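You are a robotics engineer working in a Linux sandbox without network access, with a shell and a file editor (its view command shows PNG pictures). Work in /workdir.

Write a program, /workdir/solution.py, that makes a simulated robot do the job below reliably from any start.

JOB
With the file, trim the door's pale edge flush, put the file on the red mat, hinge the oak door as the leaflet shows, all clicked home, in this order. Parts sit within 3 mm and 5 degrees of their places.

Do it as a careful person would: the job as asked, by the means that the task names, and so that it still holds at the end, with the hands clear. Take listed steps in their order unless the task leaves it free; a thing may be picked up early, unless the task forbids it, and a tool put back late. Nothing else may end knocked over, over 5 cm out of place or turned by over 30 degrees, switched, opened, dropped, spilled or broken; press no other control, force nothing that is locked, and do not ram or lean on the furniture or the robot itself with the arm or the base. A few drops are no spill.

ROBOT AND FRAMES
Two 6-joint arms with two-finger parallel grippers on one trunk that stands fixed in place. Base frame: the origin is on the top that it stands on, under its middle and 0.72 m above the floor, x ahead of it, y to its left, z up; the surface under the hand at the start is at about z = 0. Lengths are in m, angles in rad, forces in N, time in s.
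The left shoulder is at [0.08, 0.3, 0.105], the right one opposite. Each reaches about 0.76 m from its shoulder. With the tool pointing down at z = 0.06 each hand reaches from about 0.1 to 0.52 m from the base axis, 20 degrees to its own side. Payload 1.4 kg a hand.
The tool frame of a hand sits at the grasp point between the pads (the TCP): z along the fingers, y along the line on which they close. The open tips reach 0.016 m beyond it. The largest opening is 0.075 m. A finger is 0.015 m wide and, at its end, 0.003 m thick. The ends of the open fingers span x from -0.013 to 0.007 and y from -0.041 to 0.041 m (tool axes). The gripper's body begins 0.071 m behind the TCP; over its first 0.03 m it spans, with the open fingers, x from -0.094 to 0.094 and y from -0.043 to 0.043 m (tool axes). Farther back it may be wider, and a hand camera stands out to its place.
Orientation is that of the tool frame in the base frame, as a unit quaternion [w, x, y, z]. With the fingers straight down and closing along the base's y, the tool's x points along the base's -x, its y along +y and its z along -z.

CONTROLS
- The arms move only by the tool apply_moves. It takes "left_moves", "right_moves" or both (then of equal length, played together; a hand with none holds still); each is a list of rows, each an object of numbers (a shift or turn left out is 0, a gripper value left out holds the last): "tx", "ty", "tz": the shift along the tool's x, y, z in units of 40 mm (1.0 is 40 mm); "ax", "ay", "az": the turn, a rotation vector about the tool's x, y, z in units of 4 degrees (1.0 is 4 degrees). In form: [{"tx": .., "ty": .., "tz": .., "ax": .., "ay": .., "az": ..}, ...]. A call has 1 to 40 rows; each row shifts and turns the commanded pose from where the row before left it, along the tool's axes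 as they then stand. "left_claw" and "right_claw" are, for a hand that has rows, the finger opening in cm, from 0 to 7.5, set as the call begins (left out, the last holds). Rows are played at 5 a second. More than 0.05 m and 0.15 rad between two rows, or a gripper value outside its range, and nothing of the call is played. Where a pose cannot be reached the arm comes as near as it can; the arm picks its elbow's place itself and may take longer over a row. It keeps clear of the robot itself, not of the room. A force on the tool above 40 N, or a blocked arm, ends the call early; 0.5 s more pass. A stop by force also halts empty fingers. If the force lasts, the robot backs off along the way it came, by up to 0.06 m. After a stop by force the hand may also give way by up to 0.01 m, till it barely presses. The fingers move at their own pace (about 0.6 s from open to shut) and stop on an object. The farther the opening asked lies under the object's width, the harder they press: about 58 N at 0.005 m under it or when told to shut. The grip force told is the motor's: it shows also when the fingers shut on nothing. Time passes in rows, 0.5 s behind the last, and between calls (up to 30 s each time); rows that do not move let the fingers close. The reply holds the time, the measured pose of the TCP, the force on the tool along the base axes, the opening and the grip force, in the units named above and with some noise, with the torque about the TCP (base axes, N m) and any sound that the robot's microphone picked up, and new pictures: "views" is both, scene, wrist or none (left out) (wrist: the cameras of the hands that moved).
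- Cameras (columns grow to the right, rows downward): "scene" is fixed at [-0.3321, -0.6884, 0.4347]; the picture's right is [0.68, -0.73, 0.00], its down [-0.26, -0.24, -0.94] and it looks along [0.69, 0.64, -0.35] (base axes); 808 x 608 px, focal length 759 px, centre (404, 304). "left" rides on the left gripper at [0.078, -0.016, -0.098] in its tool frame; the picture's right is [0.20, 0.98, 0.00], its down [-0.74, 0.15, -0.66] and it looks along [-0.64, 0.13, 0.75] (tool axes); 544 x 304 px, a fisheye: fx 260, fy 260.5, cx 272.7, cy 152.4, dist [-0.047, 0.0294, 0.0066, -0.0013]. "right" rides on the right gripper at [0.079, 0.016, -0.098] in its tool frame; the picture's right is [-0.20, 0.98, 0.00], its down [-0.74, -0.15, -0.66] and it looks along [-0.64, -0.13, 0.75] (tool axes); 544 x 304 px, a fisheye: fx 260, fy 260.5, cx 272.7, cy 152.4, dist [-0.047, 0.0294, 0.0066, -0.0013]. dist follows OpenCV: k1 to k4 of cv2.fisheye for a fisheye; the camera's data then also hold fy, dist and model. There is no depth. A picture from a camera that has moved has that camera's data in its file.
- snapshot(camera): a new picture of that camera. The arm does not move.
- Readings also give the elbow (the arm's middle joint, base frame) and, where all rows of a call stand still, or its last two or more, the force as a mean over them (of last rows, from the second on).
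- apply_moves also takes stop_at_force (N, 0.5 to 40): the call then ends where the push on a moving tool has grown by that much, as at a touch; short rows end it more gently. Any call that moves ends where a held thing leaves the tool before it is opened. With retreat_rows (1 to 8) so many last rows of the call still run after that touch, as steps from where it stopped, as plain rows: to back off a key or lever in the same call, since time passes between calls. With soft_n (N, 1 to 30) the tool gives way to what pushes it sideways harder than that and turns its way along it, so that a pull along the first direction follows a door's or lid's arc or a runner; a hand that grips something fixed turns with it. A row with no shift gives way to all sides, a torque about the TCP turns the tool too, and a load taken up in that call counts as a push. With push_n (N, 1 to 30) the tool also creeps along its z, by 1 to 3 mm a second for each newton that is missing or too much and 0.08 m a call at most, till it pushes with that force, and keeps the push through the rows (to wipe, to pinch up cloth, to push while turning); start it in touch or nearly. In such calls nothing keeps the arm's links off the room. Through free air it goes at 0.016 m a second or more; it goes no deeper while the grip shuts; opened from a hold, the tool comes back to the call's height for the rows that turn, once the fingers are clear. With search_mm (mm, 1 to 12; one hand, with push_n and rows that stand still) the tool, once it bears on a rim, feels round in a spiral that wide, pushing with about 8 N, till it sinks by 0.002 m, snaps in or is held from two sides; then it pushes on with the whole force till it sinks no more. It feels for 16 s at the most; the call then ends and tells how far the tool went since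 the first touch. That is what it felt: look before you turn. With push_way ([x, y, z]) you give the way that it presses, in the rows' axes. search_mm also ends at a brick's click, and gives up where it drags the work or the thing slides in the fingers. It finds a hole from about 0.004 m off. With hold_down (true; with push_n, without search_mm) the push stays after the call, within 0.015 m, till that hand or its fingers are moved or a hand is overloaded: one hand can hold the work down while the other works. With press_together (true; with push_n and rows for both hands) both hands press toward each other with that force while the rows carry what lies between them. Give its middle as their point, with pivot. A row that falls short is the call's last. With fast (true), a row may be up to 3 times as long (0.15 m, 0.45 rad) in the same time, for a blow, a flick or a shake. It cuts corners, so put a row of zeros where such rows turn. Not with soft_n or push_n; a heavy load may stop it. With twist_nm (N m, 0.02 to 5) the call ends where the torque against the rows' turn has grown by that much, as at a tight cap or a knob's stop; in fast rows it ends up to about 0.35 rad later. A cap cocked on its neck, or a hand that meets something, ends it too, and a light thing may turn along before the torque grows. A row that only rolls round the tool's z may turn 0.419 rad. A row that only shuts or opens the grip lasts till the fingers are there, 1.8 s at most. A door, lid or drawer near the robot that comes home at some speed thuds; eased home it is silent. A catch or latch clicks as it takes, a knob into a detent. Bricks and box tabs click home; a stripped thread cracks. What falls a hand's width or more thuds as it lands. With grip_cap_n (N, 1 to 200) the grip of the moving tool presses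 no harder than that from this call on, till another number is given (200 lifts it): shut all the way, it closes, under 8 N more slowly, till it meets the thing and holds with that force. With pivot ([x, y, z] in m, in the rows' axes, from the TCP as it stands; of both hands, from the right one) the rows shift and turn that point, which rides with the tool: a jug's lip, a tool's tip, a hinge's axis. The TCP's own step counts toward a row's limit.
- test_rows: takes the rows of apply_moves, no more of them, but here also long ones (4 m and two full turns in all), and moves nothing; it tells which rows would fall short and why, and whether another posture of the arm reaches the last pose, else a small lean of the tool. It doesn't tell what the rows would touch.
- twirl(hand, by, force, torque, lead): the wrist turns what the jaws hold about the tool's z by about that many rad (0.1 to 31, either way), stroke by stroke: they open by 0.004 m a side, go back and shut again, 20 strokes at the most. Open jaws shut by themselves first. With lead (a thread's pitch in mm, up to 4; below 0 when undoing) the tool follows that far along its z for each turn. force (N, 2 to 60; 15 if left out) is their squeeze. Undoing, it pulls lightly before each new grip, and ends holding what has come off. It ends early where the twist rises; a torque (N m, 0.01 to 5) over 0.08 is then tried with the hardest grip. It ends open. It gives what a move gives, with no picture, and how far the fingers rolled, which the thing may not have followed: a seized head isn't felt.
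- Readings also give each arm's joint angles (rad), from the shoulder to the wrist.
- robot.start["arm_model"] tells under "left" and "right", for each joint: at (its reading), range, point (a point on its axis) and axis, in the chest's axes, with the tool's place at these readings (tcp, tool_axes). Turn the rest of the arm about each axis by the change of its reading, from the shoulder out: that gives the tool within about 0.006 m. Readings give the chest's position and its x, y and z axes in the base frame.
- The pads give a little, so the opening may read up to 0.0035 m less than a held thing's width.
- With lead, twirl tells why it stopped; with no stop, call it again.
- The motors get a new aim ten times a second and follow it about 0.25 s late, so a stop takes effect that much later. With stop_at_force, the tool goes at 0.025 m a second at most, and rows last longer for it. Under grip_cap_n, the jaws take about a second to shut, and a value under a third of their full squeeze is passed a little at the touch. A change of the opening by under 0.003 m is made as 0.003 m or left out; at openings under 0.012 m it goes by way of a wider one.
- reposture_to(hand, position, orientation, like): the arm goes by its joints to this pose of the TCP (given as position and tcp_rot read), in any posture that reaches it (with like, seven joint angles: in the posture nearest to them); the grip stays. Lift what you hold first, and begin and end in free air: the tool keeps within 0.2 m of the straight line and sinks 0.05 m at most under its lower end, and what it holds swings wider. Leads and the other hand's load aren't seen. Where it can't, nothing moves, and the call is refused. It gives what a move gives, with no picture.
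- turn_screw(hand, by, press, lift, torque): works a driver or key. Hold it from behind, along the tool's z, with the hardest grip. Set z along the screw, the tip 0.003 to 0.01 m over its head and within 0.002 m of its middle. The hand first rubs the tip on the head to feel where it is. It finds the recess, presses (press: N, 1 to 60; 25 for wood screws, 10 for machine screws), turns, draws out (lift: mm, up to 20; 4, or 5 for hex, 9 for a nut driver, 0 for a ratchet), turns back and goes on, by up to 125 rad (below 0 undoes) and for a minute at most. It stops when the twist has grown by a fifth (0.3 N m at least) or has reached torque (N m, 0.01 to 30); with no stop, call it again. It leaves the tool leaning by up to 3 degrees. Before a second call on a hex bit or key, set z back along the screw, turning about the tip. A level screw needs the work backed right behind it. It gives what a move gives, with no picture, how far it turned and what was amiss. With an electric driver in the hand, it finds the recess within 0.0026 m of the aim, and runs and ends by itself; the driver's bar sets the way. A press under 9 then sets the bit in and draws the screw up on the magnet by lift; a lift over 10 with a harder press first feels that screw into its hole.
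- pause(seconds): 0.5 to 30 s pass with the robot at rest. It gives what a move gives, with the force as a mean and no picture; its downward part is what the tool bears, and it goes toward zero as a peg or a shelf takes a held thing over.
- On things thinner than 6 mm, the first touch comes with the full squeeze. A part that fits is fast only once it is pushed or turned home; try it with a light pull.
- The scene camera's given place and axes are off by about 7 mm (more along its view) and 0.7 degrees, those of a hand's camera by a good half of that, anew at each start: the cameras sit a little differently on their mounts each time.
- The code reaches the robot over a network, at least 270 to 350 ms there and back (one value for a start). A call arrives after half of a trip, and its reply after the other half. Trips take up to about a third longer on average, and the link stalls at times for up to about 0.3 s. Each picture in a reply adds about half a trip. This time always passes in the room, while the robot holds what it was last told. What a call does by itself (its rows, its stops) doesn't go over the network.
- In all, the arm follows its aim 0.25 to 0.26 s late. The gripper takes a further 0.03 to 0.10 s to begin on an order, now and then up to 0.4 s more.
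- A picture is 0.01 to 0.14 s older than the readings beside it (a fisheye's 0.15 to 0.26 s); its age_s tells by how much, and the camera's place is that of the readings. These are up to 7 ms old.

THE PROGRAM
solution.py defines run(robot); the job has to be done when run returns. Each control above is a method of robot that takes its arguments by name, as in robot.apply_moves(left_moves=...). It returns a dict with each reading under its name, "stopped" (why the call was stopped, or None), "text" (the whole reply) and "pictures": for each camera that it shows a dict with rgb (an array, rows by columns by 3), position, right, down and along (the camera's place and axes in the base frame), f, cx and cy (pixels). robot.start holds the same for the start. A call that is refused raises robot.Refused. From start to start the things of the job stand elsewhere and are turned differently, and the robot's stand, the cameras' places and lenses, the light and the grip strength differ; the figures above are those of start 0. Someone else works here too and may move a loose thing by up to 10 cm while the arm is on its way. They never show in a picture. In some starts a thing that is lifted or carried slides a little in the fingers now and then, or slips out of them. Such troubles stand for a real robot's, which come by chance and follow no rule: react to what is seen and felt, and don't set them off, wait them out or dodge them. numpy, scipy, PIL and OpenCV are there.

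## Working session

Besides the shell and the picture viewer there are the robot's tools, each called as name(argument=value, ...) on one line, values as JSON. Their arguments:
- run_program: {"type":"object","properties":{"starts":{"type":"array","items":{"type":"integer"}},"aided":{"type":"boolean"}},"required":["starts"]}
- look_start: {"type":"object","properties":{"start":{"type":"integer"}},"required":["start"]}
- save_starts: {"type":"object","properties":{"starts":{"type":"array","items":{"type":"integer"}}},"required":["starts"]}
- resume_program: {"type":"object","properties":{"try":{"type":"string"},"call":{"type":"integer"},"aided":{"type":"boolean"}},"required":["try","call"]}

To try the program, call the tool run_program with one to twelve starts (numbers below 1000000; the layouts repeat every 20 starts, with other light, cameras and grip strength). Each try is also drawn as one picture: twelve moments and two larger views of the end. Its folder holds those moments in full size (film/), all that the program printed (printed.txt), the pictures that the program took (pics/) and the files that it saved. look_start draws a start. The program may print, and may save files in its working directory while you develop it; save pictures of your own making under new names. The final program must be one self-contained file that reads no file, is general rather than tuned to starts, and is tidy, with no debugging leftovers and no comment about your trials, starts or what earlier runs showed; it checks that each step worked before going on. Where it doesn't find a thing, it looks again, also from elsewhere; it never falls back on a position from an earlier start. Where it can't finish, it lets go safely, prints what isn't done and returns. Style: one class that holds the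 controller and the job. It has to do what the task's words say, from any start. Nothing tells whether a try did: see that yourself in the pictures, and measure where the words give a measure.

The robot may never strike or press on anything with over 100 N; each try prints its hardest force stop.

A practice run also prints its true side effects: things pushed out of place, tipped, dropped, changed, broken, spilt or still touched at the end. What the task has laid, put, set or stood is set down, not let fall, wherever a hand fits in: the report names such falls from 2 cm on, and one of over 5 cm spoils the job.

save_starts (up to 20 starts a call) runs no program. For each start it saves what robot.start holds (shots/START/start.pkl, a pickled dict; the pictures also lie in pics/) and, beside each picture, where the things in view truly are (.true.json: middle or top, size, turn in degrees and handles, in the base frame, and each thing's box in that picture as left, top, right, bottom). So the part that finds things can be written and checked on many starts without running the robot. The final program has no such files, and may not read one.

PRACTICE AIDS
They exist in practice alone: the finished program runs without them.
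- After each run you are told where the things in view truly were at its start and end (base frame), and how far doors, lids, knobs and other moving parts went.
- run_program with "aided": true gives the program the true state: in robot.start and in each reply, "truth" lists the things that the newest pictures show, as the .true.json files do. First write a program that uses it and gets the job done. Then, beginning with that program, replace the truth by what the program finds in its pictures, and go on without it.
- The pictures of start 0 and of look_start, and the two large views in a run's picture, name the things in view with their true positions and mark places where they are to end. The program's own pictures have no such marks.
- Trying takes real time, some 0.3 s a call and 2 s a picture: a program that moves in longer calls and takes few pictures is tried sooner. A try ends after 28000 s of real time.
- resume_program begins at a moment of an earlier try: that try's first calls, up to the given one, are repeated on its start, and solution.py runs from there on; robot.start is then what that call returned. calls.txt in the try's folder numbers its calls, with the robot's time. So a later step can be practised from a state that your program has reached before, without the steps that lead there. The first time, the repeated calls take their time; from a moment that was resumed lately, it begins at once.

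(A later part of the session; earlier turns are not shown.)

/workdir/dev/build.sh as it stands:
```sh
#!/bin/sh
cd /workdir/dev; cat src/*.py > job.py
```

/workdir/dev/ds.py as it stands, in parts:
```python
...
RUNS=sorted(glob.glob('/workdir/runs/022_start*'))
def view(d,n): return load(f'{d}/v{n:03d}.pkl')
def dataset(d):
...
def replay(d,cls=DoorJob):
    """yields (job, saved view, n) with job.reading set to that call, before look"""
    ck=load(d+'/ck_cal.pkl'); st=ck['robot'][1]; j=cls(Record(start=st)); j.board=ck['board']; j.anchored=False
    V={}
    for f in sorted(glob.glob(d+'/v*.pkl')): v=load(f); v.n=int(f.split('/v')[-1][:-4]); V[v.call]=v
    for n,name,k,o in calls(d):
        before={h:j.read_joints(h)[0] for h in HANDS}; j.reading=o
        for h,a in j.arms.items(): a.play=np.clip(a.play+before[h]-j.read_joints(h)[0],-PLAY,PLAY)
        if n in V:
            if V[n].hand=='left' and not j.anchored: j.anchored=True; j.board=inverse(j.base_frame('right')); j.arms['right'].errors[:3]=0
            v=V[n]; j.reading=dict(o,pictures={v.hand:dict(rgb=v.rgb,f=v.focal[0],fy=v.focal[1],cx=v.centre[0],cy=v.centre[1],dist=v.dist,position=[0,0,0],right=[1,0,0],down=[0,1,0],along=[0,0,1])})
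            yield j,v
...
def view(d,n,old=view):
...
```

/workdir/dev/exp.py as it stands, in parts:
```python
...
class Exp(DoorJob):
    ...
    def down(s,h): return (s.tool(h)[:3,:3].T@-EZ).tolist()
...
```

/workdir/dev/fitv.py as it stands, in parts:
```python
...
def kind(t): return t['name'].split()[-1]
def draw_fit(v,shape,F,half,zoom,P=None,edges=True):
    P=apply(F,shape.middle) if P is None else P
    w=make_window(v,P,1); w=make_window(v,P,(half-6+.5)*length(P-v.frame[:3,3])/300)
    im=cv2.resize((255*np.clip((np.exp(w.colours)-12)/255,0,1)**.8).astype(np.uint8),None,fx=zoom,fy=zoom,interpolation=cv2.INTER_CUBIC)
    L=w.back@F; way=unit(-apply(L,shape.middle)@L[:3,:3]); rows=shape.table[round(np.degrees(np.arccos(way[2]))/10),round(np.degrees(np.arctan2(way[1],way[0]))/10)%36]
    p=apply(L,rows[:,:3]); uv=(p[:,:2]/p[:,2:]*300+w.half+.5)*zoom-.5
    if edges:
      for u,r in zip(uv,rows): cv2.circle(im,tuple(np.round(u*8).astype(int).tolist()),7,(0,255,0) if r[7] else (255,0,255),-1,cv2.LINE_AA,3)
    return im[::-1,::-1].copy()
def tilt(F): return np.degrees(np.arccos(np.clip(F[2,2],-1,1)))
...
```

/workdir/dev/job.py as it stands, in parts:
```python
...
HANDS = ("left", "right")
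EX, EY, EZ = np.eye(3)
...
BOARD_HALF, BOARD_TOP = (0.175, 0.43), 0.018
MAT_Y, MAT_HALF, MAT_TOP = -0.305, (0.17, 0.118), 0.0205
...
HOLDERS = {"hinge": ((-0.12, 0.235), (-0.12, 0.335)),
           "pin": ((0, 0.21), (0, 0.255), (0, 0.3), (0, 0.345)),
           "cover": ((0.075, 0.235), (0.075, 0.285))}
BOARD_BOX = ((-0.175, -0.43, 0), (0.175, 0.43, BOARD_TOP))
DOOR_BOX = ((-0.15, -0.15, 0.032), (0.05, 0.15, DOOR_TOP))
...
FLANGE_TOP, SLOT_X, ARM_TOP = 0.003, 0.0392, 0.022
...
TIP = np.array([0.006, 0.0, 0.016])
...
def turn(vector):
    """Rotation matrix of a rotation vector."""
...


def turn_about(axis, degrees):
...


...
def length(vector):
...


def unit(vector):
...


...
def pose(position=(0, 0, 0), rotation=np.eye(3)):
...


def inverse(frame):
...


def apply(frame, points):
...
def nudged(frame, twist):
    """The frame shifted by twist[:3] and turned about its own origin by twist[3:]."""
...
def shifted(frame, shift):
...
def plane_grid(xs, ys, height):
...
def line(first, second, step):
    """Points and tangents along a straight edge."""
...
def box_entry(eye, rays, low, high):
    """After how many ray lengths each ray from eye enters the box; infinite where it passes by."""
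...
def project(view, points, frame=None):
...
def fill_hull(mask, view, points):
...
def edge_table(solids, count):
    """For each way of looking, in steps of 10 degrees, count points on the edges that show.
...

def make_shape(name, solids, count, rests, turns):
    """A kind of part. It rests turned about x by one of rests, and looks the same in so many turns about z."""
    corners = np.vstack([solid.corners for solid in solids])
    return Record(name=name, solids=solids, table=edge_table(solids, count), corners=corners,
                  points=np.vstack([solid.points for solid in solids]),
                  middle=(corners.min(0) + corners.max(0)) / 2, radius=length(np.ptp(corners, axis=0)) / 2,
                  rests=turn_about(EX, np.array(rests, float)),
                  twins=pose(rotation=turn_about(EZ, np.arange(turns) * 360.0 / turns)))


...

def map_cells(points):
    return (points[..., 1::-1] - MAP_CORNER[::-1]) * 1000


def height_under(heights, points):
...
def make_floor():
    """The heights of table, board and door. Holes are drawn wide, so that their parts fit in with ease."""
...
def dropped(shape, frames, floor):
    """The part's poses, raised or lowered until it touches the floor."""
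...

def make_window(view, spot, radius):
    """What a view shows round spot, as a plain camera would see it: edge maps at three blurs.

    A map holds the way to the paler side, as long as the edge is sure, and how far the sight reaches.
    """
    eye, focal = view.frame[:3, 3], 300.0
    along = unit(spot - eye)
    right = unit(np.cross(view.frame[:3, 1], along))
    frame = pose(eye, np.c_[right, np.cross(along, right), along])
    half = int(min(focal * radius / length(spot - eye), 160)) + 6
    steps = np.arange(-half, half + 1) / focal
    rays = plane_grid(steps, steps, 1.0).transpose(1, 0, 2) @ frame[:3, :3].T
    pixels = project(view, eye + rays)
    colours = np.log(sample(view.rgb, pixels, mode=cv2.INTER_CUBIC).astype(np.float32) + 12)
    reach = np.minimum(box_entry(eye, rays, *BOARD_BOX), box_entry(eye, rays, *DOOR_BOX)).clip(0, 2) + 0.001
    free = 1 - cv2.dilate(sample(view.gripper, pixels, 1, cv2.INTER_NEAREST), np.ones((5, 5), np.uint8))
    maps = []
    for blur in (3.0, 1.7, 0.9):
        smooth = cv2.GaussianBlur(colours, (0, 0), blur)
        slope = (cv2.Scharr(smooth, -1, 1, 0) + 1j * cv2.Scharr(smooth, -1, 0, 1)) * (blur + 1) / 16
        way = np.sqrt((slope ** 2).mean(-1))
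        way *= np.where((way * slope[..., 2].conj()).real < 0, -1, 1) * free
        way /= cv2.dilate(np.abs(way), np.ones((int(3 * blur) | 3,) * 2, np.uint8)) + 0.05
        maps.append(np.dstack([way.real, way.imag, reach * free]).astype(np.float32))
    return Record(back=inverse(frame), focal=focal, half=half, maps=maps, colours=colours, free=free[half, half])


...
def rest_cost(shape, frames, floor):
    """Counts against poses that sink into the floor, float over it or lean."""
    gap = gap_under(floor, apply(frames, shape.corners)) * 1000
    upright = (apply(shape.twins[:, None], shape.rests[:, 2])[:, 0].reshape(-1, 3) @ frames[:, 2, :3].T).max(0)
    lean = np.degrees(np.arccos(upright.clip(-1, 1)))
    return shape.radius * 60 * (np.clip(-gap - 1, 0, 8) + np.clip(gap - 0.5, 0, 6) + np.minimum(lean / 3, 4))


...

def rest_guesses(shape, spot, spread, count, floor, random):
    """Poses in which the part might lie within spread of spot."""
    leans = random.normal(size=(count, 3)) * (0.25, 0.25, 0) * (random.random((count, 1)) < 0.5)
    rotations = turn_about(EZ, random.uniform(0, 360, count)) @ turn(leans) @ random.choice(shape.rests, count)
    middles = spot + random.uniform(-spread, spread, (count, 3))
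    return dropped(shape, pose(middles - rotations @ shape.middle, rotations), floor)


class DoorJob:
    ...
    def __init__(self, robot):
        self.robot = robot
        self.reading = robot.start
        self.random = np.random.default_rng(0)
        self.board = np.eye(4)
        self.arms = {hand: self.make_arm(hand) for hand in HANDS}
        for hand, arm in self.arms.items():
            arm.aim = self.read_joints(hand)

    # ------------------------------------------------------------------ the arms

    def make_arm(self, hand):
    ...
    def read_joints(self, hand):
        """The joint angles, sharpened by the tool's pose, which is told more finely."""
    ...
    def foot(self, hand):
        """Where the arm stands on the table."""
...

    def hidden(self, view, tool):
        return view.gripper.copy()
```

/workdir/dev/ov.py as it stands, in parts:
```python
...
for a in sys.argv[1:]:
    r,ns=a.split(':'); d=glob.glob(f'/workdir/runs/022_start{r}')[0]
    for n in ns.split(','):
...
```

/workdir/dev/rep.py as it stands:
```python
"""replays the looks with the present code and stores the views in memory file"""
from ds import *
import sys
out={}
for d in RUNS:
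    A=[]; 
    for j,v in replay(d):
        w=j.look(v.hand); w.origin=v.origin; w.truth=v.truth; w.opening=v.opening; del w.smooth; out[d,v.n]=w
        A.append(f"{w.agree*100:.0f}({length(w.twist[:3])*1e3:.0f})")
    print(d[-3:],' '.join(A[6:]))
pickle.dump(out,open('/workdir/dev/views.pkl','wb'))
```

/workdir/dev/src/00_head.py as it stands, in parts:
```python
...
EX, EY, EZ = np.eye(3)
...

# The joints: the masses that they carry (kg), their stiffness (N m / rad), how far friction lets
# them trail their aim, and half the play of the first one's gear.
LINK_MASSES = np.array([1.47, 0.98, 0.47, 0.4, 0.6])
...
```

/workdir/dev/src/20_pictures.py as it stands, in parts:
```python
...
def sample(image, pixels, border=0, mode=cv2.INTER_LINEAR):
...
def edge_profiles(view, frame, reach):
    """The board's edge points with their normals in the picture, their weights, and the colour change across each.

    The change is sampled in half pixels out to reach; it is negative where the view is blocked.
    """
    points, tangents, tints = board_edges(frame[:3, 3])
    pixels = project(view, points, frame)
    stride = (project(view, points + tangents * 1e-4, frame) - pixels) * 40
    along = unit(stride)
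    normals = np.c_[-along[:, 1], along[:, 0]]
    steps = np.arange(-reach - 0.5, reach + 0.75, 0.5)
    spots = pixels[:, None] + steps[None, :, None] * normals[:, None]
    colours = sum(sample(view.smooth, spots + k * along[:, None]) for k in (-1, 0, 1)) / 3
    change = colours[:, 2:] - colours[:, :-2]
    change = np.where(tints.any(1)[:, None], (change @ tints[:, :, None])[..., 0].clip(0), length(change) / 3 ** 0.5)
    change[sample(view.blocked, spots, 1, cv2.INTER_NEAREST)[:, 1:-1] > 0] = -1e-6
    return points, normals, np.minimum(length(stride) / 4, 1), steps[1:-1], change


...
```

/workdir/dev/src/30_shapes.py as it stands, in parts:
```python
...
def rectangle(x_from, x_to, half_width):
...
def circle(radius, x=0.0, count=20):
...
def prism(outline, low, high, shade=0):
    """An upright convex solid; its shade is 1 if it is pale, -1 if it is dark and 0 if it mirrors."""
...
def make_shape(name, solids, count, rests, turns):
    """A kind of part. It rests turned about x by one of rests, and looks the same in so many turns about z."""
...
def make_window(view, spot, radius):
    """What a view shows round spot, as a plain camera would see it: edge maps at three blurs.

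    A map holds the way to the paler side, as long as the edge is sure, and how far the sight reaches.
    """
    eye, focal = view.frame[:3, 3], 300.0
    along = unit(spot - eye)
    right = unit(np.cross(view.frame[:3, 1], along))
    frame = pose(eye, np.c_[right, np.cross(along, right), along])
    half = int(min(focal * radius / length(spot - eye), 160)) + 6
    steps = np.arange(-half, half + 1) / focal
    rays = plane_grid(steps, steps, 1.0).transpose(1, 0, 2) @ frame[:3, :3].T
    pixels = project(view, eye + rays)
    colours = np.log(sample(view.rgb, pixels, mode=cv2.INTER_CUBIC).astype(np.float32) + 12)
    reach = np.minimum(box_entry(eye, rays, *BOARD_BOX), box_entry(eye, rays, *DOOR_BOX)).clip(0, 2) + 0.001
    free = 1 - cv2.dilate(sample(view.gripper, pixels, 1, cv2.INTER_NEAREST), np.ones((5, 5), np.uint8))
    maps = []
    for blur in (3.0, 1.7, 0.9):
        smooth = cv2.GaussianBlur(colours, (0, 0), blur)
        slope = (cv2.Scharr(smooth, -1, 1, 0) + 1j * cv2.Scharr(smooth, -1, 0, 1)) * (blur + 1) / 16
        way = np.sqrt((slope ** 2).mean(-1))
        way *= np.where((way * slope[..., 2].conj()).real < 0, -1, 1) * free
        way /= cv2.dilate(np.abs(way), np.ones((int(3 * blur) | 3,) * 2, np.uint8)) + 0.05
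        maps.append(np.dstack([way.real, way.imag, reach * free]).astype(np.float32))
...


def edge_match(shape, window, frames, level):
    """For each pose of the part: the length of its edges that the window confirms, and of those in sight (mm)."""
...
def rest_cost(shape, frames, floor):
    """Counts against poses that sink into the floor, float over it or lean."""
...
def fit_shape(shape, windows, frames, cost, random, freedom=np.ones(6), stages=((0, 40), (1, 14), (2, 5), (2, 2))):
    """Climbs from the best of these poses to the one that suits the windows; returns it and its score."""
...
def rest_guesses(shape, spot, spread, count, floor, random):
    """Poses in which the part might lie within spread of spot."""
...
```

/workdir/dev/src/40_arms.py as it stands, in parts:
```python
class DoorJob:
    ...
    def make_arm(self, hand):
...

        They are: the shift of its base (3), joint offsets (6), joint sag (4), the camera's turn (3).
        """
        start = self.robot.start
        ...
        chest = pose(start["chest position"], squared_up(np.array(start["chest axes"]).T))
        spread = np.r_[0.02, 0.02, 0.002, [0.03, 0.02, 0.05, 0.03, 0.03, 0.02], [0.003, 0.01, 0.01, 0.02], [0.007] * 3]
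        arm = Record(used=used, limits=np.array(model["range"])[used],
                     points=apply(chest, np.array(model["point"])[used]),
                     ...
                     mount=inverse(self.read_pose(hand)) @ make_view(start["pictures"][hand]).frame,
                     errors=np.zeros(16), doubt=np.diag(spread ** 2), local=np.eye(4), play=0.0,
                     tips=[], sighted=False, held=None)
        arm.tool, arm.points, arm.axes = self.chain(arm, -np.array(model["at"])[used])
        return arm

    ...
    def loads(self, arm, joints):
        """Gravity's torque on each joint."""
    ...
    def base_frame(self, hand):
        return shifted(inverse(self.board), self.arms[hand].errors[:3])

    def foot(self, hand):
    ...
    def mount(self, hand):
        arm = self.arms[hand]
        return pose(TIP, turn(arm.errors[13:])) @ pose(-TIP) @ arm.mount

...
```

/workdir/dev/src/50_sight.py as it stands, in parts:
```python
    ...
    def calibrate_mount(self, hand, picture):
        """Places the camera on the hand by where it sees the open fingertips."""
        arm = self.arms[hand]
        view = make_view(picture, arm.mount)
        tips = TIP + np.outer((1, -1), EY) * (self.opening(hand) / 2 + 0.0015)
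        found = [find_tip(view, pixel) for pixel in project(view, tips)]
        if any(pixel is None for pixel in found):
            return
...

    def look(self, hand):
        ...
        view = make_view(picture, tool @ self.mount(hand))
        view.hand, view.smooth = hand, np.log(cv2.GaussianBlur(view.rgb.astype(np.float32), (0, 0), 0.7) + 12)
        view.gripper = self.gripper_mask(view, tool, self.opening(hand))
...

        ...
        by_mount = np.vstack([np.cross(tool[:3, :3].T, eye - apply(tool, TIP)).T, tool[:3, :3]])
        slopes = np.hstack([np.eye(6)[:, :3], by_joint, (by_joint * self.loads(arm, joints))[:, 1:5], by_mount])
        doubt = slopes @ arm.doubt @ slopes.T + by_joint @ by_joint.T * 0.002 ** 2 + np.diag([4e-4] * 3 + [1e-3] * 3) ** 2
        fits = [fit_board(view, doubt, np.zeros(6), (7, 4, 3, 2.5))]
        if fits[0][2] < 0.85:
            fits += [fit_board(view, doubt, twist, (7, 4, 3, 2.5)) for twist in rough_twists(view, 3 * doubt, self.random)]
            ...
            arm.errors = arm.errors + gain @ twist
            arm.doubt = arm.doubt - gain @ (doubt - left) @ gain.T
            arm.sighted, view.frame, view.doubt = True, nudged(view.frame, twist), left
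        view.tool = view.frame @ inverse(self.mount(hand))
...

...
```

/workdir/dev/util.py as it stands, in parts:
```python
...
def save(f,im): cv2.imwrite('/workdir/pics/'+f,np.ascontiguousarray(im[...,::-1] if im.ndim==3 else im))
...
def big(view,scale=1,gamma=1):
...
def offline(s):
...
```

```bash
cd /workdir/dev; export OMP_NUM_THREADS=1 OPENBLAS_NUM_THREADS=1; python - <<'E'
p='src/40_arms.py'; s=open(p).read()
s=s.replace("They are: the shift of its base (3), joint offsets (6), joint sag (4), the camera's turn (3).","They are: its base's shift (3), joint offsets (6), joint sag (4), the camera's turn (3), its base's lean (2).")
s=s.replace("""        spread = np.r_[0.02, 0.02, 0.002, [0.03, 0.02, 0.05, 0.03, 0.03, 0.02], [0.003, 0.01, 0.01, 0.02], [0.007] * 3]
""","""        spread = np.r_[0.02, 0.02, 0.002, [0.03, 0.02, 0.03, 0.03, 0.03, 0.03], 0.4 * SAG, [0.007] * 3, 0.005, 0.012]
""").replace("errors=np.zeros(16), doubt=np.diag(spread ** 2), local=np.eye(4), play=0.0,\n                     tips","errors=np.r_[np.zeros(9), SAG, np.zeros(5)], doubt=np.diag(spread ** 2), local=np.eye(4),\n                     play=0.0, tips")
s=s.replace("""        return shifted(inverse(self.board), self.arms[hand].errors[:3])
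""","""        arm = self.arms[hand]
        lean = pose(arm.points[0], turn(np.r_[arm.errors[16:], 0])) @ pose(-arm.points[0])
        return shifted(inverse(self.board) @ lean, arm.errors[:3])
""").replace("turn(arm.errors[13:]))","turn(arm.errors[13:16]))")
open(p,'w').write(s)
p='src/00_head.py'; s=open(p).read()
s=s.replace("""# The joints: the masses that they carry (kg), their stiffness (N m / rad), how far friction lets
# them trail their aim, and half the play of the first one's gear.""","""# The joints: the masses that they carry (kg), their motors' stiffness (N m / rad), the sag of the middle
# four that readings miss (rad / N m), how far friction lets them trail their aim, and half the first one's play.""").replace("TRAIL =","SAG = np.array([0.001, 0.0027, 0.014, 0.03])\nTRAIL =")
open(p,'w').write(s)
p='src/50_sight.py'; s=open(p).read()
s=s.replace("""        slopes = np.hstack([np.eye(6)[:, :3], by_joint, (by_joint * self.loads(arm, joints))[:, 1:5], by_mount])
""","""        by_lean = np.vstack([np.cross((EX, EY), eye - points[0]).T, np.eye(3, 2)])
        slopes = np.hstack([np.eye(6, 3), by_joint, (by_joint * self.loads(arm, joints))[:, 1:5], by_mount, by_lean])
""").replace("""            arm.doubt = arm.doubt - gain @ (doubt - left) @ gain.T
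""","""            arm.doubt = arm.doubt - gain @ (doubt - left) @ gain.T + np.diag(0.05 * gain @ twist) ** 2
""").replace("if fits[0][2] < 0.85:","if fits[0][2] < 0.7 or not arm.sighted:")
open(p,'w').write(s)
p='ds.py'; s=open(p).read()
s=s.replace("j.board=inverse(j.base_frame('right')); j.arms['right'].errors[:3]=0","e=j.arms['right'].errors; j.board=j.board@pose(-e[:3]*(1,1,0)); e[:2]=0")
open(p,'w').write(s)
E
./build.sh; cat >> rep.py <<'E'
E
sed -i "s/    print(d\[-3:\],' '.join(A\[6:\]))/    print(d[-3:],' '.join(A[6:]),(j.arms['left'].errors[16:]*1e3).round(),(j.arms['right'].errors[16:]*1e3).round())/" rep.py
time python rep.py; python fitv.py pin 26 3 10 | cut -c1-100
```

```text
100 86(1) 84(2) 85(1) 87(1) 98(1) 100(1) 79(1) 64(1) 100(0) 100(0) 64(1) 96(0) 95(0) 74(0) 80(1) 77(1) 93(0) 92(1) 80(0) [ -1. -19.] [ -0. -20.]
105 85(0) 81(1) 89(1) 78(1) 81(0) 79(1) 76(1) 60(0) 77(1) 89(1) 83(1) 83(1) 85(0) 85(0) 82(1) 83(1) 71(1) 86(2) 94(1) 90(1) 82(3) [  4. -19.] [ -3. -28.]
107 82(1) 81(2) 81(0) 75(1) 99(0) 82(0) 81(1) 90(1) 77(1) 74(0) 81(1) 70(1) 78(1) 91(3) 91(5) 72(4) [ -2. -14.] [  0. -11.]
110 80(1) 70(1) 77(1) 85(1) 71(1) 86(1) 80(1) 83(2) 74(2) 63(1) 81(1) 88(0) 89(1) 82(1) 80(1) 76(0) 86(1) 90(1) 83(1) 69(1) [-2. -1.] [ -1. -20.]
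112 82(4) 78(1) 82(2) 78(1) 58(0) 86(1) 74(0) 55(1) 86(0) 64(0) 86(1) 88(1) 82(1) 74(0) 80(0) 76(0) 77(1) 72(1) 95(2) 96(0) 92(1) 84(1) [  1. -18.] [ -3. -16.]
113 86(2) 83(1) 79(0) 93(1) 56(1) 86(1) 84(1) 83(1) 76(0) 87(0) 66(1) 100(0) 100(0) 65(1) 98(0) 85(0) 82(0) 87(1) 83(1) 89(2) 92(1) 74(1) 73(1) [  1. -14.] [ -4. -16.]
114 83(1) 80(2) 84(2) 88(2) 69(1) 83(1) 71(1) 75(0) 79(0) 87(1) 74(0) 80(1) 92(1) 62(2) 95(0) 86(0) 73(1) 92(1) 82(0) 80(1) 86(0) 71(0) 93(1) 93(1) 93(2) 89(2) [  3. -15.] [ -3. -13.]
116 85(1) 80(2) 89(1) 82(2) 90(1) 78(0) 84(1) 89(0) 76(1) 73(0) 75(1) 96(0) 92(0) 82(0) 96(0) 88(0) 86(0) 82(0) 96(0) 93(2) 96(1) 95(1) 83(3) [ -4. -13.] [ -3. -16.]
117 80(3) 82(2) 85(2) 65(1) 74(1) 77(1) 82(1) 76(1) 81(1) 82(0) 81(0) 82(0) 63(1) 83(0) 68(0) 76(0) 75(0) 71(1) 93(1) 94(1) 91(2) 88(1) [ 3. -9.] [  1. -16.]
119 83(1) 83(2) 54(4) 77(1) 79(1) 65(1) 92(1) 82(0) 79(1) 81(0) 89(1) 96(0) 86(0) 89(0) 64(1) 97(0) 84(0) 73(1) 93(1) 81(2) 90(1) 90(1) 90(1) 85(2) [ -1. -24.] [ -4. -15.]
100 [14, 15, 16] [ 1.  -0.7 -0.5] tilt 180/180 yaw -32/-4 sc 56 [0.56 0.56 0.48] 0.1s
100 [17, 18, 19] [ 0.6 -1.7  1. ] tilt 91/91 yaw -1/176 sc 72 [0.67 0.59 0.55] 0.1s
100 [20, 21, 22] [ 0.  -0.8 -0.9] tilt 0/0 yaw -120/-90 sc 53 [0.68 0.76 0.72] 0.1s
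105 [15, 16, 17] [ 0.1 -0.7  0.9] tilt 87/91 yaw 81/-98 sc 93 [0.71 0.7  0.69] 0.1s
105 [18, 19, 20] [12.4  1.2 -0.9] tilt 33/0 yaw 36/70 sc -20 [0.18 0.2  0.19] 0.1s
110 [14, 15, 16] [ 0.5  0.1 -1.4] tilt 2/0 yaw 92/33 sc 77 [0.68 0.64 0.65] 0.1s
110 [19] [-5.3 -0.8  4.4] tilt 176/91 yaw -42/83 sc 15 [0.53] 0.1s
110 [20, 21, 22] [ 0.8 -0.8 -0.8] tilt 0/0 yaw -91/138 sc 76 [0.7  0.76 0.74] 0.1s
112 [17, 18] [ 0.7 -1.1 -0.6] tilt 1/0 yaw -138/24 sc 53 [0.81 0.8 ] 0.1s
112 [19, 20, 21] [ 1.2 -1.8  0.2] tilt 1/0 yaw -86/-96 sc 81 [0.82 0.72 0.8 ] 0.1s
112 [22, 23, 24] [ 0.1 -0.6 -1. ] tilt 2/0 yaw 110/-90 sc 54 [0.68 0.71 0.7 ] 0.1s
113 [14, 15, 16] [-0.2 -0.3 -0.8] tilt 1/4 yaw -1/166 sc 71 [0.76 0.6  0.72] 0.2s
113 [17, 18, 19] [ 0.6 -1.   0.7] tilt 91/91 yaw -9/-8 sc 80 [0.67 0.63 0.63] 0.1s
113 [20, 21, 22] [ 0.9 -0.7 -0.8] tilt 5/0 yaw -30/6 sc 70 [0.64 0.78 0.67] 0.1s
114 [14, 15, 16] [ 0.7 -0.9 -0.2] tilt 178/180 yaw -91/82 sc 55 [0.46 0.55 0.57] 0.1s
114 [20, 21, 22] [ 1.  -0.7 -0.3] tilt 89/91 yaw -168/-171 sc 52 [0.64 0.53 0.71] 0.1s
114 [23, 24, 25] [ 0.7 -1.2 -1. ] tilt 1/0 yaw 114/45 sc 74 [0.66 0.68 0.71] 0.1s
116 [14, 15, 16] [-0.  -0.1 -1.4] tilt 4/0 yaw -41/-59 sc 70 [0.74 0.56 0.78] 0.1s
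116 [20, 21, 22] [ 0.8 -1.1 -0.9] tilt 3/4 yaw -142/-35 sc 65 [0.71 0.73 0.73] 0.1s
117 [13, 14, 15] [-0.1 -1.   1.5] tilt 94/91 yaw 106/106 sc 61 [0.6  0.54 0.54] 0.1s
119 [12, 13, 14] [ 0.9 -1.2 -0.7] tilt 4/0 yaw 165/-46 sc 69 [0.7  0.66 0.69] 0.1s
119 [18, 19, 20] [ 0.3 -0.8 -0.3] tilt 0/0 yaw -122/21 sc 79 [0.84 0.7  0.85] 0.1s
119 [21, 22, 23] [ 0.9 -1.2  0.3] tilt 90/91 yaw 10/-169 sc 57 [0.46 0.55 0.59] 0.1s
real	0m14.623s
user	0m13.237s
sys	0m0.901s
```

```bash
cd /workdir/dev; export OMP_NUM_THREADS=1 OPENBLAS_NUM_THREADS=1; python - <<'E'
p='src/20_pictures.py'; s=open(p).read()
s=s.replace("    change = colours[:, 2:] - colours[:, :-2]\n","    change = (colours[:, 2:] - colours[:, :-2]) / (cv2.blur(colours, (21, 1))[:, 1:-1] + 12)\n")
open(p,'w').write(s)
p='src/50_sight.py'; s=open(p).read()
s=s.replace("np.log(cv2.GaussianBlur(view.rgb.astype(np.float32), (0, 0), 0.7) + 12)","cv2.GaussianBlur(view.rgb.astype(np.float32), (0, 0), 0.7)")
open(p,'w').write(s)
p='src/30_shapes.py'; s=open(p).read()
s=s.replace("colours = np.log(sample(view.rgb, pixels, mode=cv2.INTER_CUBIC).astype(np.float32) + 12)","colours = sample(view.rgb, pixels, mode=cv2.INTER_CUBIC).astype(np.float32)\n    light = cv2.GaussianBlur(colours, (0, 0), 5) + 12")
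s=s.replace("* (blur + 1) / 16\n","* (blur + 1) / 16 / light\n")
open(p,'w').write(s)
p='src/40_arms.py'; s=open(p).read()
s=s.replace("0.005, 0.012]","0.005, 0.008]").replace("errors=np.r_[np.zeros(9), SAG, np.zeros(5)], doubt=np.diag(spread ** 2), local=np.eye(4),\n                     play","errors=np.r_[np.zeros(9), SAG, np.zeros(4), -0.015], doubt=np.diag(spread ** 2),\n                     local=np.eye(4), play")
open(p,'w').write(s)
p='fitv.py'; s=open(p).read()
s=s.replace("(np.exp(w.colours)-12)","w.colours")
open(p,'w').write(s)
E
./build.sh; python rep.py | cut -c1-200 | sed 's/([0-9])//g'
cat > dims.py <<'E'
from fitv import *
import sys
def build(k,p):
    if k=='pin': return make_shape('pin',[prism(circle(p['r']),0,p['h'],1),prism(circle(p['s'],count=12),-p['l'],0,1)],50,(0,90,180),24)
    if k=='cover': return make_shape('cover',[prism(rectangle(-p['l'],p['l'],p['w']),0,p['h'],-1),prism(rectangle(-p['tl'],p['tl'],p['tw']),-p['th'],0,-1)],64,(0,41,90),2)
    fl=[(p['f1'],p['fw1']),(p['fm'],p['fw']),(p['f0'],p['fw']),(p['f0'],-p['fw']),(p['fm'],-p['fw']),(p['f1'],-p['fw1'])]
    return make_shape('hinge',[prism(circle(.017),-.011,0),prism(fl,0,p['ft']),prism(rectangle(p['p0'],p['p1'],p['pw']),p['ft'],p['ft']+.0005,-1),prism(rectangle(p['k0'],p['a0'],p['kw']),p['ft'],p['kt']),
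      prism(rectangle(p['a0'],p['a1'],p['aw']),p['ab'],p['at']),prism(rectangle(p['s0'],p['s1'],p['sw']),p['at'],p['at']+.0002),prism(circle(p['dr'],p['dx'],12),p['at'],p['at']+.0002)],160,(0,),1)
P0=dict(pin=dict(r=6.5,h=10,s=2.4,l=12),cover=dict(l=19,w=8.2,h=8,tl=10,tw=2.5,th=6),hinge=dict(f0=-18.5,f1=18,fm=-2,fw=32,fw1=17,ft=3,p0=-11,p1=11,pw=11,k0=-3,kw=6,kt=12,a0=9,a1=69,aw=7.5,ab=8,at=22,s0=28.7,s1=49.7,sw=3,dr=3,dx=63))
k=sys.argv[1]; p={a:b/1e3 for a,b in P0[k].items()}; shape=build(k,p); items=[]
for d in RUNS:
    for t,ns in dataset(d)[1]:
        if kind(t)!=k or len(ns)<2: continue
        V=[view(d,n) for n in ns]; P=np.array(t['centre'])-V[0].origin; W=[make_window(v,P,shape.radius+.012) for v in V]
        F,sc=max((fit_shape(shape,W,rest_guesses(shape,P,.004,3000,FLOOR,RND),lambda f:rest_cost(shape,f,FLOOR),RND) for _ in range(2)),key=lambda a:a[1])
        if sc>30 and abs(tilt(F)-t['tilt'])<12: items.append([W,F,t,P])
def quality(shape,refit=False):
    tot=np.zeros(2)
    for it in items:
        F=it[1]
        if refit or k!='hinge': F=fit_shape(shape,it[0],F[None],lambda f:rest_cost(shape,f,FLOOR)*.3,np.random.default_rng(0),stages=((2,1),)*4)[0]
        if refit: it[1]=F
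        for w in it[0]: tot+=np.ravel(edge_match(shape,w,F[None],2))
    return tot[0]/tot[1]
for step in (.6e-3,.3e-3):
    best=quality(build(k,p),True); best=quality(build(k,p))
    for a in p:
        for sg in (1,-1):
            n=0
            while n<4:
                p2=dict(p); p2[a]+=sg*step; q=quality(build(k,p2))
                if q<=best+2e-4: break
                p,best=p2,q; n+=1
            if n: break
    print(len(items),round(best,3),{a:round(b*1e3,1) for a,b in p.items()})
quality(build(k,p),True)
print([(round(tilt(F)),t['tilt']) for W,F,t,P in items]); print(np.median([(apply(F,shape.middle)-P)*1e3 for W,F,t,P in items],0))
E
(python dims.py hinge > h.txt &  python dims.py pin; python dims.py cover; wait; cat h.txt)
```

```text
100 90 84 88 88 98 100 87 64 95 98 64 98 93 80 85 84 96 93 81 [  0. -20.] [  1. -20.]
105 89 81 88 80 85 81 80 60 80 88 80 83 85 83 85 83 71 92 95 91 80 [  4. -21.] [ -2. -28.]
107 87 84 82 74 97 83 86 87 76 73 85 72 75 92 92 71 [ -1. -15.] [  1. -11.]
110 82 71 85 89 76 77 80 87 72 64 79 89 87 81 77 79 89 94 85 70 [-2. -3.] [ -0. -21.]
112 87 82 82 75 61 82 79 56 82 72 87 89 80 69 80 81 79 80 97 96 91 84 [  1. -20.] [ -1. -16.]
113 90 87 78 91 57 85 89 89 76 86 71 100 100 66 95 89 87 88 90 93 93 75 72 [  2. -13.] [ -2. -16.]
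114 90 82 85 85 58 84 80 75 84 86 73 83 92 66 94 90 77 92 82 82 88 77 95 95 94 89 [  3. -17.] [ -2. -15.]
116 90 80 87 78 88 76 90 91 73 71 76 95 92 88 92 87 83 81 97 95 98 95 84 [ -4. -14.] [ -2. -17.]
117 81 84 86 58 75 85 85 82 80 83 83 83 65 84 69 78 80 80 96 98 92 89 [ 3. -9.] [  2. -17.]
119 86 85 54 83 80 71 87 83 82 85 88 94 83 89 66 92 92 79 90 83 95 93 90 86 [ -1. -26.] [ -3. -16.]
21 0.666 {'r': 6.5, 'h': 9.4, 's': 2.4, 'l': 11.4}
21 0.67 {'r': 6.5, 'h': 9.1, 's': 2.1, 'l': 11.4}
[(179, 180), (94, 91), (1, 0), (91, 91), (3, 0), (2, 0), (2, 0), (2, 0), (1, 0), (2, 4), (95, 91), (4, 0), (180, 180), (87, 91), (1, 0), (3, 0), (4, 4), (89, 91), (3, 0), (2, 0), (91, 91)]
[ 0.59 -0.49 -0.6 ]
8 0.679 {'l': 17.8, 'w': 7.6, 'h': 7.4, 'tl': 10.0, 'tw': 2.5, 'th': 6.0}
8 0.702 {'l': 18.1, 'w': 7.9, 'h': 6.8, 'tl': 10.0, 'tw': 2.5, 'th': 6.3}
[(1, 0), (32, 31), (1, 0), (87, 90), (85, 90), (48, 41), (45, 41), (0, 0)]
[-0.27 -0.21  0.61]
7 0.569 {'f0': -18.5, 'f1': 18.0, 'fm': -0.8, 'fw': 32.0, 'fw1': 17.0, 'ft': 2.4, 'p0': -12.8, 'p1': 11.0, 'pw': 10.4, 'k0': -3.6, 'kw': 6.0, 'kt': 12.6, 'a0': 8.4, 'a1': 69.0, 'aw': 7.5, 'ab': 8.0, 'at': 22.0, 's0': 29.3, 's1': 49.7, 'sw': 3.0, 'dr': 3.6, 'dx': 63.6}
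7 0.575 {'f0': -18.5, 'f1': 18.0, 'fm': -0.8, 'fw': 32.0, 'fw1': 17.3, 'ft': 2.4, 'p0': -12.8, 'p1': 11.0, 'pw': 10.4, 'k0': -3.6, 'kw': 6.0, 'kt': 12.6, 'a0': 8.4, 'a1': 69.0, 'aw': 7.5, 'ab': 8.0, 'at': 21.7, 's0': 29.3, 's1': 49.7, 'sw': 3.0, 'dr': 3.6, 'dx': 63.6}
[(18, 19), (1, 0), (1, 1), (21, 23), (19, 18), (1, 0), (1, 0)]
[ 0.59 -0.7   0.27]
```

```bash
cd /workdir/dev; export OMP_NUM_THREADS=1 OPENBLAS_NUM_THREADS=1
python - <<'E'
p='src/30_shapes.py'; s=open(p).read()
a=s.index('def make_shape('); b=s.index('def map_cells')
s=s[:a]+'''def make_grips(choices):
    """Tool poses on a part, with their widths and costs.

    A choice gives the line that the fingers close on, the width, the point between the pads, how far
    the tips reach beyond it, and a cost; the tool may stand at any angle round that line.
    """
    angles, frames = np.arange(0.0, 360.0, 4.0), []
    for closing, _, middle, depth, _ in choices:
        along = np.roll(closing, 1)
        rotations = turn_about(closing, angles) @ np.c_[np.cross(closing, along), closing, along]
        frames.append(pose(middle, rotations) @ pose((0.3 * depth - 0.0015, 0, depth - TIP[2])))
    widths, costs = (np.repeat([choice[i] for choice in choices], len(angles)) for i in (1, 4))
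    return Record(frames=np.concatenate(frames), widths=widths, costs=costs)


def make_shape(name, solids, count, rests, turns, grips):
    """A kind of part. It rests turned about x by one of rests, and looks the same in so many turns about z."""
    corners = np.vstack([solid.corners for solid in solids])
    rests, twins = turn_about(EX, np.array(rests, float)), turn_about(EZ, np.arange(turns) * 360.0 / turns)
    return Record(name=name, solids=solids, table=edge_table(solids, count), corners=corners,
                  middle=(corners.min(0) + corners.max(0)) / 2, radius=length(np.ptp(corners, axis=0)) / 2,
                  rests=rests, ups=(rests[:, 2] @ twins).reshape(-1, 3), twins=pose(rotation=twins),
                  grips=make_grips(grips))


def make_shapes():
    """Each part's origin lies on the face that it is seated with."""
    flange = [(0.018, 0.017), (-0.001, 0.032), (-0.0185, 0.032), (-0.0185, -0.032), (-0.001, -0.032), (0.018, -0.017)]
    hinge = [prism(circle(0.017), -0.011, 0), prism(flange, 0, 0.0026),
             prism(rectangle(-0.0128, 0.011, 0.0104), 0.0026, FLANGE_TOP, -1),
             prism(rectangle(-0.0036, 0.0085, 0.006), FLANGE_TOP, 0.0126),
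             prism(rectangle(0.0085, 0.069, 0.0075), 0.008, ARM_TOP - 0.0002),
             prism(rectangle(SLOT_X - 0.0102, SLOT_X + 0.0105, 0.003), ARM_TOP - 0.0002, ARM_TOP),
             prism(circle(0.0035, 0.0635, 12), ARM_TOP - 0.0002, ARM_TOP)]
    hinge_grips = [(closing, 0.015, (x, 0, 0.016), 0.005, cost)
                   for closing in (EY, -EY) for x, cost in ((0.023, 0), (0.034, 0.5))]
    pin = [prism(circle(0.0065), 0, 0.0095, 1), prism(circle(0.0022, count=12), -0.0117, 0, 1)]
    pin_grips = [(EY, 0.013, (0, 0, 0.0055), depth, cost) for depth, cost in ((0.0035, 0), (0.0016, 0.4))]
    pin_grips += [(closing, 0.022, (0, 0, -0.001), 0.004, 2) for closing in (EZ, -EZ)]
    cover = [prism(rectangle(-0.0182, 0.0182, 0.0079), 0, 0.0073, -1),
             prism(rectangle(-0.01, 0.01, 0.0025), -0.0061, 0, -1)]
    cover_grips = [(closing, width, (0, 0, z), depth, cost + more)
                   for closing, width, cost in ((EY, 0.016, 0), (EX, 0.037, 0.4))
                   for z, depth, more in ((0.0042, 0.0024, 0), (0.0053, 0.0013, 0.5))]
    return {"hinge": make_shape("hinge", hinge, 160, (0,), 1, hinge_grips),
            "pin": make_shape("pin", pin, 50, (0, 90, 180), 24, pin_grips),
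            "cover": make_shape("cover", cover, 64, (0, 41, 90, 180), 2, cover_grips)}


'''+s[b:]
s=s.replace('''    upright = (apply(shape.twins[:, None], shape.rests[:, 2])[:, 0].reshape(-1, 3) @ frames[:, 2, :3].T).max(0)
    lean = np.degrees(np.arccos(upright.clip(-1, 1)))
    return shape.radius * 60 * (np.clip(-gap - 1, 0, 8) + np.clip(gap - 0.5, 0, 6) + np.minimum(lean / 3, 4))
''','''    lean = np.degrees(np.arccos((frames[:, 2, :3] @ shape.ups.T).max(1).clip(-1, 1)))
    faults = 2 * np.clip(-gap - 1, 0, 8) + np.clip(gap - 1, 0, 6) + np.minimum(lean / 3, 3) + 2 * (frames[:, 2, 2] < -0.9)
    return shape.radius * 80 * faults
''').replace("sink into the floor, float over it or lean.","sink into the floor, float over it, lean or are upside down.")
a=s.index('def rest_guesses')
s=s[:a]+'''def rest_guesses(shape, rest, spot, spread, count, floor, random):
    """Poses in which the part might lie within spread of spot."""
    leans = random.normal(size=(count, 3)) * (0.28, 0.28, 0) * (random.random((count, 1)) < 0.5)
    rotations = turn_about(EZ, random.uniform(0, 360, count)) @ turn(leans) @ rest
    middles = spot + random.uniform(-spread, spread, (count, 3))
    return dropped(shape, pose(middles - rotations @ shape.middle, rotations), floor)


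def levelled(shape, frame):
    """A fitted pose without the small lean that a fit leaves; a round part's y axis is laid level."""
    if len(shape.twins) > 2:
        side = unit(np.cross(frame[:3, 2], EZ))
        frame = pose(frame[:3, 3], np.c_[np.cross(side, frame[:3, 2]), side, frame[:3, 2]])
    ups = shape.ups @ frame[:3, :3].T
    lean = np.cross(ups[ups[:, 2].argmax()], EZ)
    if length(lean) > 0.003 / (shape.radius + 0.004):
        return frame
    return nudged(frame @ pose(shape.middle), np.r_[0, 0, 0, lean]) @ pose(-shape.middle)


def in_sight(view, spots):
    """Whether neither the gripper nor the board hides these spots from the view."""
    eye, spots = view.frame[:3, 3], np.asarray(spots)
    hidden = sample(view.gripper, project(view, spots).reshape((1, 1, 2) if spots.ndim == 1 else (len(spots), -1, 2)),
                    1, cv2.INTER_NEAREST).reshape(spots.shape[:-1])
    return (hidden == 0) & unblocked(eye, spots)


def unblocked(eyes, spots):
    return np.minimum(box_entry(eyes, spots - eyes, *BOARD_BOX), box_entry(eyes, spots - eyes, *DOOR_BOX)) > 1


def blobs(view, grid, shade):
    """Small pale or dark patches on the grid, as (strength, spot)."""
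    colours = sample(view.smooth, project(view, grid))
    image = shade * np.log((colours[..., 2] if shade > 0 else colours.mean(2)) + 12)
    image = cv2.GaussianBlur(image, (0, 0), 1.3)
    around = np.maximum(*(cv2.morphologyEx(image, cv2.MORPH_OPEN, np.ones(size)) for size in ((25, 1), (1, 25))))
    distance = length(grid - view.frame[:3, 3])
    seen = cv2.erode((in_sight(view, grid) & (distance < 0.42)).astype(np.uint8), np.ones((3, 3)))
    strength = cv2.GaussianBlur((image - around) * seen, (0, 0), 1.5 if shade > 0 else 2.5)
    peaks = (strength == cv2.dilate(strength, np.ones((9, 9)))) & (strength > 0.06)
    return list(zip(strength[peaks], grid[peaks]))

'''
s=s.replace('''    reach = np.minimum(box_entry(eye, rays, *BOARD_BOX), box_entry(eye, rays, *DOOR_BOX)).clip(0, 2) + 0.001
''','''    reach = np.min([box_entry(eye, rays, *box) for box in boxes], 0).clip(0, 2) + 0.001 if boxes else 2
''').replace("def make_window(view, spot, radius):","def make_window(view, spot, radius, boxes=(BOARD_BOX, DOOR_BOX)):").replace(", colours=colours, free=free[half, half])",", colours=colours)")
open(p,'w').write(s)
p='src/40_arms.py'; s=open(p).read()
s=s.replace("""            arm.aim = self.read_joints(hand)

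""","""            arm.aim = self.read_joints(hand)
        self.shapes, self.floor, self.parts = make_shapes(), make_floor(), []

""",1)
open(p,'w').write(s)
p='src/50_sight.py'; s=open(p).read()
s=s[:s.index('    def hidden')]+'''    def hidden(self, view, tool):
        """Where the gripper or a known part may hide the board's edges."""
        mask, held = view.gripper.copy(), self.arms[view.hand].held
        for part in self.parts:
            frame = tool @ part.in_hand if part is held else part.pose
            if (frame[:3, 3] - view.frame[:3, 3]) @ view.frame[:3, 2] > 0.03:
                for solid in part.shape.solids:
                    fill_hull(mask, view, apply(frame, solid.corners))
        return mask

'''
open(p,'w').write(s)
E
cat > src/60_parts.py <<'E'
    # ------------------------------------------------------------------ finding the parts

    def fit_near(self, shape, views, spot, spread, hints=()):
        """The best pose of a part near spot in the views, and the share of its edges that they confirm."""
        windows = [make_window(view, spot, shape.radius + 1.5 * spread + 0.004) for view in views]
        count, fits = int(2000 + spread ** 2 * 1e7), []
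        starts = [rest_guesses(shape, rest, spot, spread, count, self.floor, self.random) for rest in shape.rests]
        for frames in starts + [hint[None] for hint in hints]:
            fits.append(fit_shape(shape, windows, frames, lambda tried: rest_cost(shape, tried, self.floor), self.random))
        frame, score = max(fits, key=lambda fit: fit[1])
        whole = len(windows) * shape.table[..., 6].sum(-1).mean()
        return levelled(shape, frame), score / whole

    def holder_poses(self, shape):
        return pose(np.c_[HOLDERS[shape.name], np.full(len(HOLDERS[shape.name]), BOARD_TOP)])

    def is_taken(self, spot, margin):
        """Whether a known part lies at spot."""
        return any(length(apply(part.pose, solid.points) - spot).min() < margin
                   for part in self.parts for solid in part.shape.solids)

    def missing(self, name):
        return len(HOLDERS[name]) - sum(part.shape.name == name for part in self.parts)

    def spot_parts(self, views, names):
        """Adds the missing parts that these views show."""
        grid = plane_grid(np.arange(-0.4, 0.174, 0.002), np.arange(-0.6, 0.7, 0.002), 0.0)
        grid[..., 2] = height_under(self.floor, grid) + 0.011
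        for name in names:
            shape, tried = self.shapes[name], []
            spread = 0.028 if name == "hinge" else 0.011
            patches = [patch for view in views for patch in blobs(view, grid, 1 if name == "pin" else -1)]
            spots = [(apply(frame, shape.middle), 0.002, [frame]) for frame in self.holder_poses(shape)]
            spots += [(spot, spread, []) for _, spot in sorted(patches, key=lambda patch: -patch[0])]
            for spot, reach, hints in spots:
                if not self.missing(name) or len(tried) > 14:
                    break
                near = sorted((view for view in views if in_sight(view, spot + 0.003 * EZ)),
                              key=lambda view: length(view.frame[:3, 3] - spot))[:3]
                if not near or self.is_taken(spot, 0.009) or not self.is_open(spot):
                    continue
                if any(length(spot - other) < spread for other in tried):
                    continue
                tried += [] if hints else [spot]
                frame, share = self.fit_near(shape, near, spot, reach, hints)
                self.note(name, spot, frame, share, len(near))
                if share > 0.12 and not self.is_taken(apply(frame, shape.middle), 0.006):
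                    self.parts.append(Record(shape=shape, pose=frame, seated=False, in_hand=None))

    def is_open(self, spot):
        """Whether spot lies clear of the robot's own feet and of the mat."""
        feet = [self.foot(hand) for hand in HANDS]
        on_plate = any((np.abs(spot - foot)[:2] < (0.045, 0.108)).all() for foot in feet)
        on_mat = (np.abs(spot[:2] - (0, MAT_Y)) < MAT_HALF).all()
        return not on_plate and not on_mat and length(spot - np.mean(feet, 0) + 0.06 * EX) > 0.07

    def note(self, *a):
        pass

E
./build.sh; cat > t19.py <<'E'
from ds import *
import time,sys
def tilt(F): return np.degrees(np.arccos(np.clip(F[2,2],-1,1)))
for d in RUNS[int(sys.argv[1])::2]:
    sv,close,rv,seen=dataset(d); j=offline(int(d[-3:])%20); V=[view(d,n) for n in range(1,sv[-1]+1) if view(d,n).hand=='left']
    for v in V: v.smooth=cv2.GaussianBlur(v.rgb.astype(np.float32),(0,0),.7)
    o=V[0].origin; out=[]; seen={(t['name'],tuple(t['centre'])):t for v in V for t in v.truth if any(k in t['name'] for k in ('cup hinge','ing pin','cover'))}.values()
    def note(name,spot,F,share,n):
        c=apply(F,j.shapes[name].middle); T=[t for t in seen if name in t['name'] and length(np.array(t['centre'])-o-c)<.009]
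        if T: out.append(f"{name[0].upper()}{share*100:.0f}/{n}"+('' if abs(tilt(F)-T[0]['tilt'])<12 else f"(t{tilt(F):.0f}!={T[0]['tilt']:.0f})"))
        elif share>.05: out.append(f"{name[0]}{share*100:.0f}/{n}@{(c[:2]*1e3).round().astype(int).tolist()}")
        else: out.append('.')
    j.note=note; t0=time.time(); j.spot_parts(V,('hinge','pin','cover'))
    miss=[(t['name'][-5:],((np.array(t['centre'])-o)*1e3).round().astype(int).tolist()) for t in seen if not j.is_taken(np.array(t['centre'])-o,.01)]
    print(d[-3:],len(V),'%.0fs'%(time.time()-t0),' '.join(out),'MISS' if miss else '',*miss)
E
python t19.py 0 > h.txt & python t19.py 1; wait; cat h.txt
```

```text
105 7 13s H24/3 . . . . . . . h6/3@[183, -72] . . h7/1@[-125, 167] . . H6/2 . . P22/3 . P23/3 . . p21/1@[-137, 162] p6/3@[30, 86] P21/3 C41/3 C47/3 MISS ('hinge', [-177, 362, 20]) ('g pin', [-224, 156, 6])
110 7 15s H30/2 . . . H11/3(t7!=23) . . H-1/3(t0!=23) H8/3(t0!=23) . . . H30/2 . P26/3 . . p6/3@[181, -130] p12/2@[-122, 214] p6/3@[19, 92] . . . p15/1@[-188, -82] . p8/3@[-29, 407] p7/1@[-142, 193] . . p6/3@[183, 11] . . . . c20/3@[190, 5] c13/2@[23, -78] MISS ('hinge', [-44, 425, 20]) ('cover', [-189, 250, 11]) ('g pin', [-191, 218, 6]) ('g pin', [-112, 346, 17]) ('cover', [-191, 311, 11])
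113 9 7s H31/3 H33/3 . P26/3 . . P28/3 P46/3 p7/3@[-116, 221] . p8/2@[-141, 161] P34/1 C41/3 C47/3 
116 9 6s H25/3 H29/3 P23/3 . P23/3 . P20/2 P24/3 . . c19/3@[-1, 436] c15/3@[184, 3] MISS ('cover', [6, 450, 9]) ('cover', [-192, 303, 9])
119 7 7s H27/3 H25/2 P20/3 . . . P24/3 . p13/2@[-137, 162] p8/2@[-121, 214] . . P18/3 . C44/3 c14/3@[23, -77] MISS ('cover', [-197, 193, 6]) ('g pin', [-186, 347, 11])
100 9 8s H28/3 H22/3 P21/3 P25/3 . . . . p12/2@[-140, 162] p8/3@[-121, 221] . . P16/3 C47/3 C49/3 MISS ('g pin', [-26, 463, 11])
107 9 9s H25/3 . . . . . . . h8/1@[-199, 325] . H39/1 P22/3 P23/3 P22/3 P19/3 C50/3 C34/3 
112 9 12s H31/3 . . . . H16/3 P23/3 . . P21/3 P29/2 p11/3@[36, 442] . p6/3@[-121, 221] . . P19/3 . p10/2@[-140, 161] . . . p6/3@[-133, 264] . . C47/3 C44/3 MISS ('g pin', [-128, 336, 17])
114 9 10s H30/2 H26/3 P22/3 . . . . p5/3@[-122, 214] P26/3 P21/3(t76!=91) . . . P16/3(t143!=91) . . . . P27/3 . p11/2@[-134, 161] . C46/3 c14/3@[20, -80] MISS ('g pin', [-209, 182, 11]) ('cover', [-193, 255, 9])
117 8 6s H29/3 H22/3 . P18/3 P23/3 P16/3 . p7/3@[-121, 353] P46/1(t77!=91) . . C19/3 c12/2@[21, -66] C30/1 
```

```bash
cd /workdir/dev; export OMP_NUM_THREADS=1 OPENBLAS_NUM_THREADS=1; cat > t20.py <<'E'
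from ds import *
import sys
ims=[]
for a in sys.argv[1:]:
    r,ns=a.split(':'); d=f'/workdir/runs/022_start{r}'; j=offline(int(r)%20)
    G=plane_grid(np.arange(-0.4, 0.174, 0.002), np.arange(-0.6, 0.7, 0.002), 0.0); G[...,2]=height_under(j.floor,G)+.011
    for n in ns.split(','):
        v=view(d,int(n)); v.smooth=cv2.GaussianBlur(v.rgb.astype(np.float32),(0,0),.7); im=big(v,1,.8)[::-1,::-1].copy()
        for sh,col in ((1,(0,255,0)),(-1,(0,128,255))):
            for s,p in blobs(v,G,sh):
                u=(np.array([543,303])-project(v,p)).astype(int).tolist(); cv2.putText(im,f'{s*100:.0f}',(u[0]+3,u[1]),0,.35,col); cv2.circle(im,u,1,col,-1)
        cv2.putText(im,f'{r}:{n}',(4,14),0,.45,(0,255,0)); ims.append(im)
save('a.png',grid(ims,3))
E
python t20.py 110:5,6,7,8,9,11 100:8,9,10 116:9,10,11
```

```text
(no output)
```

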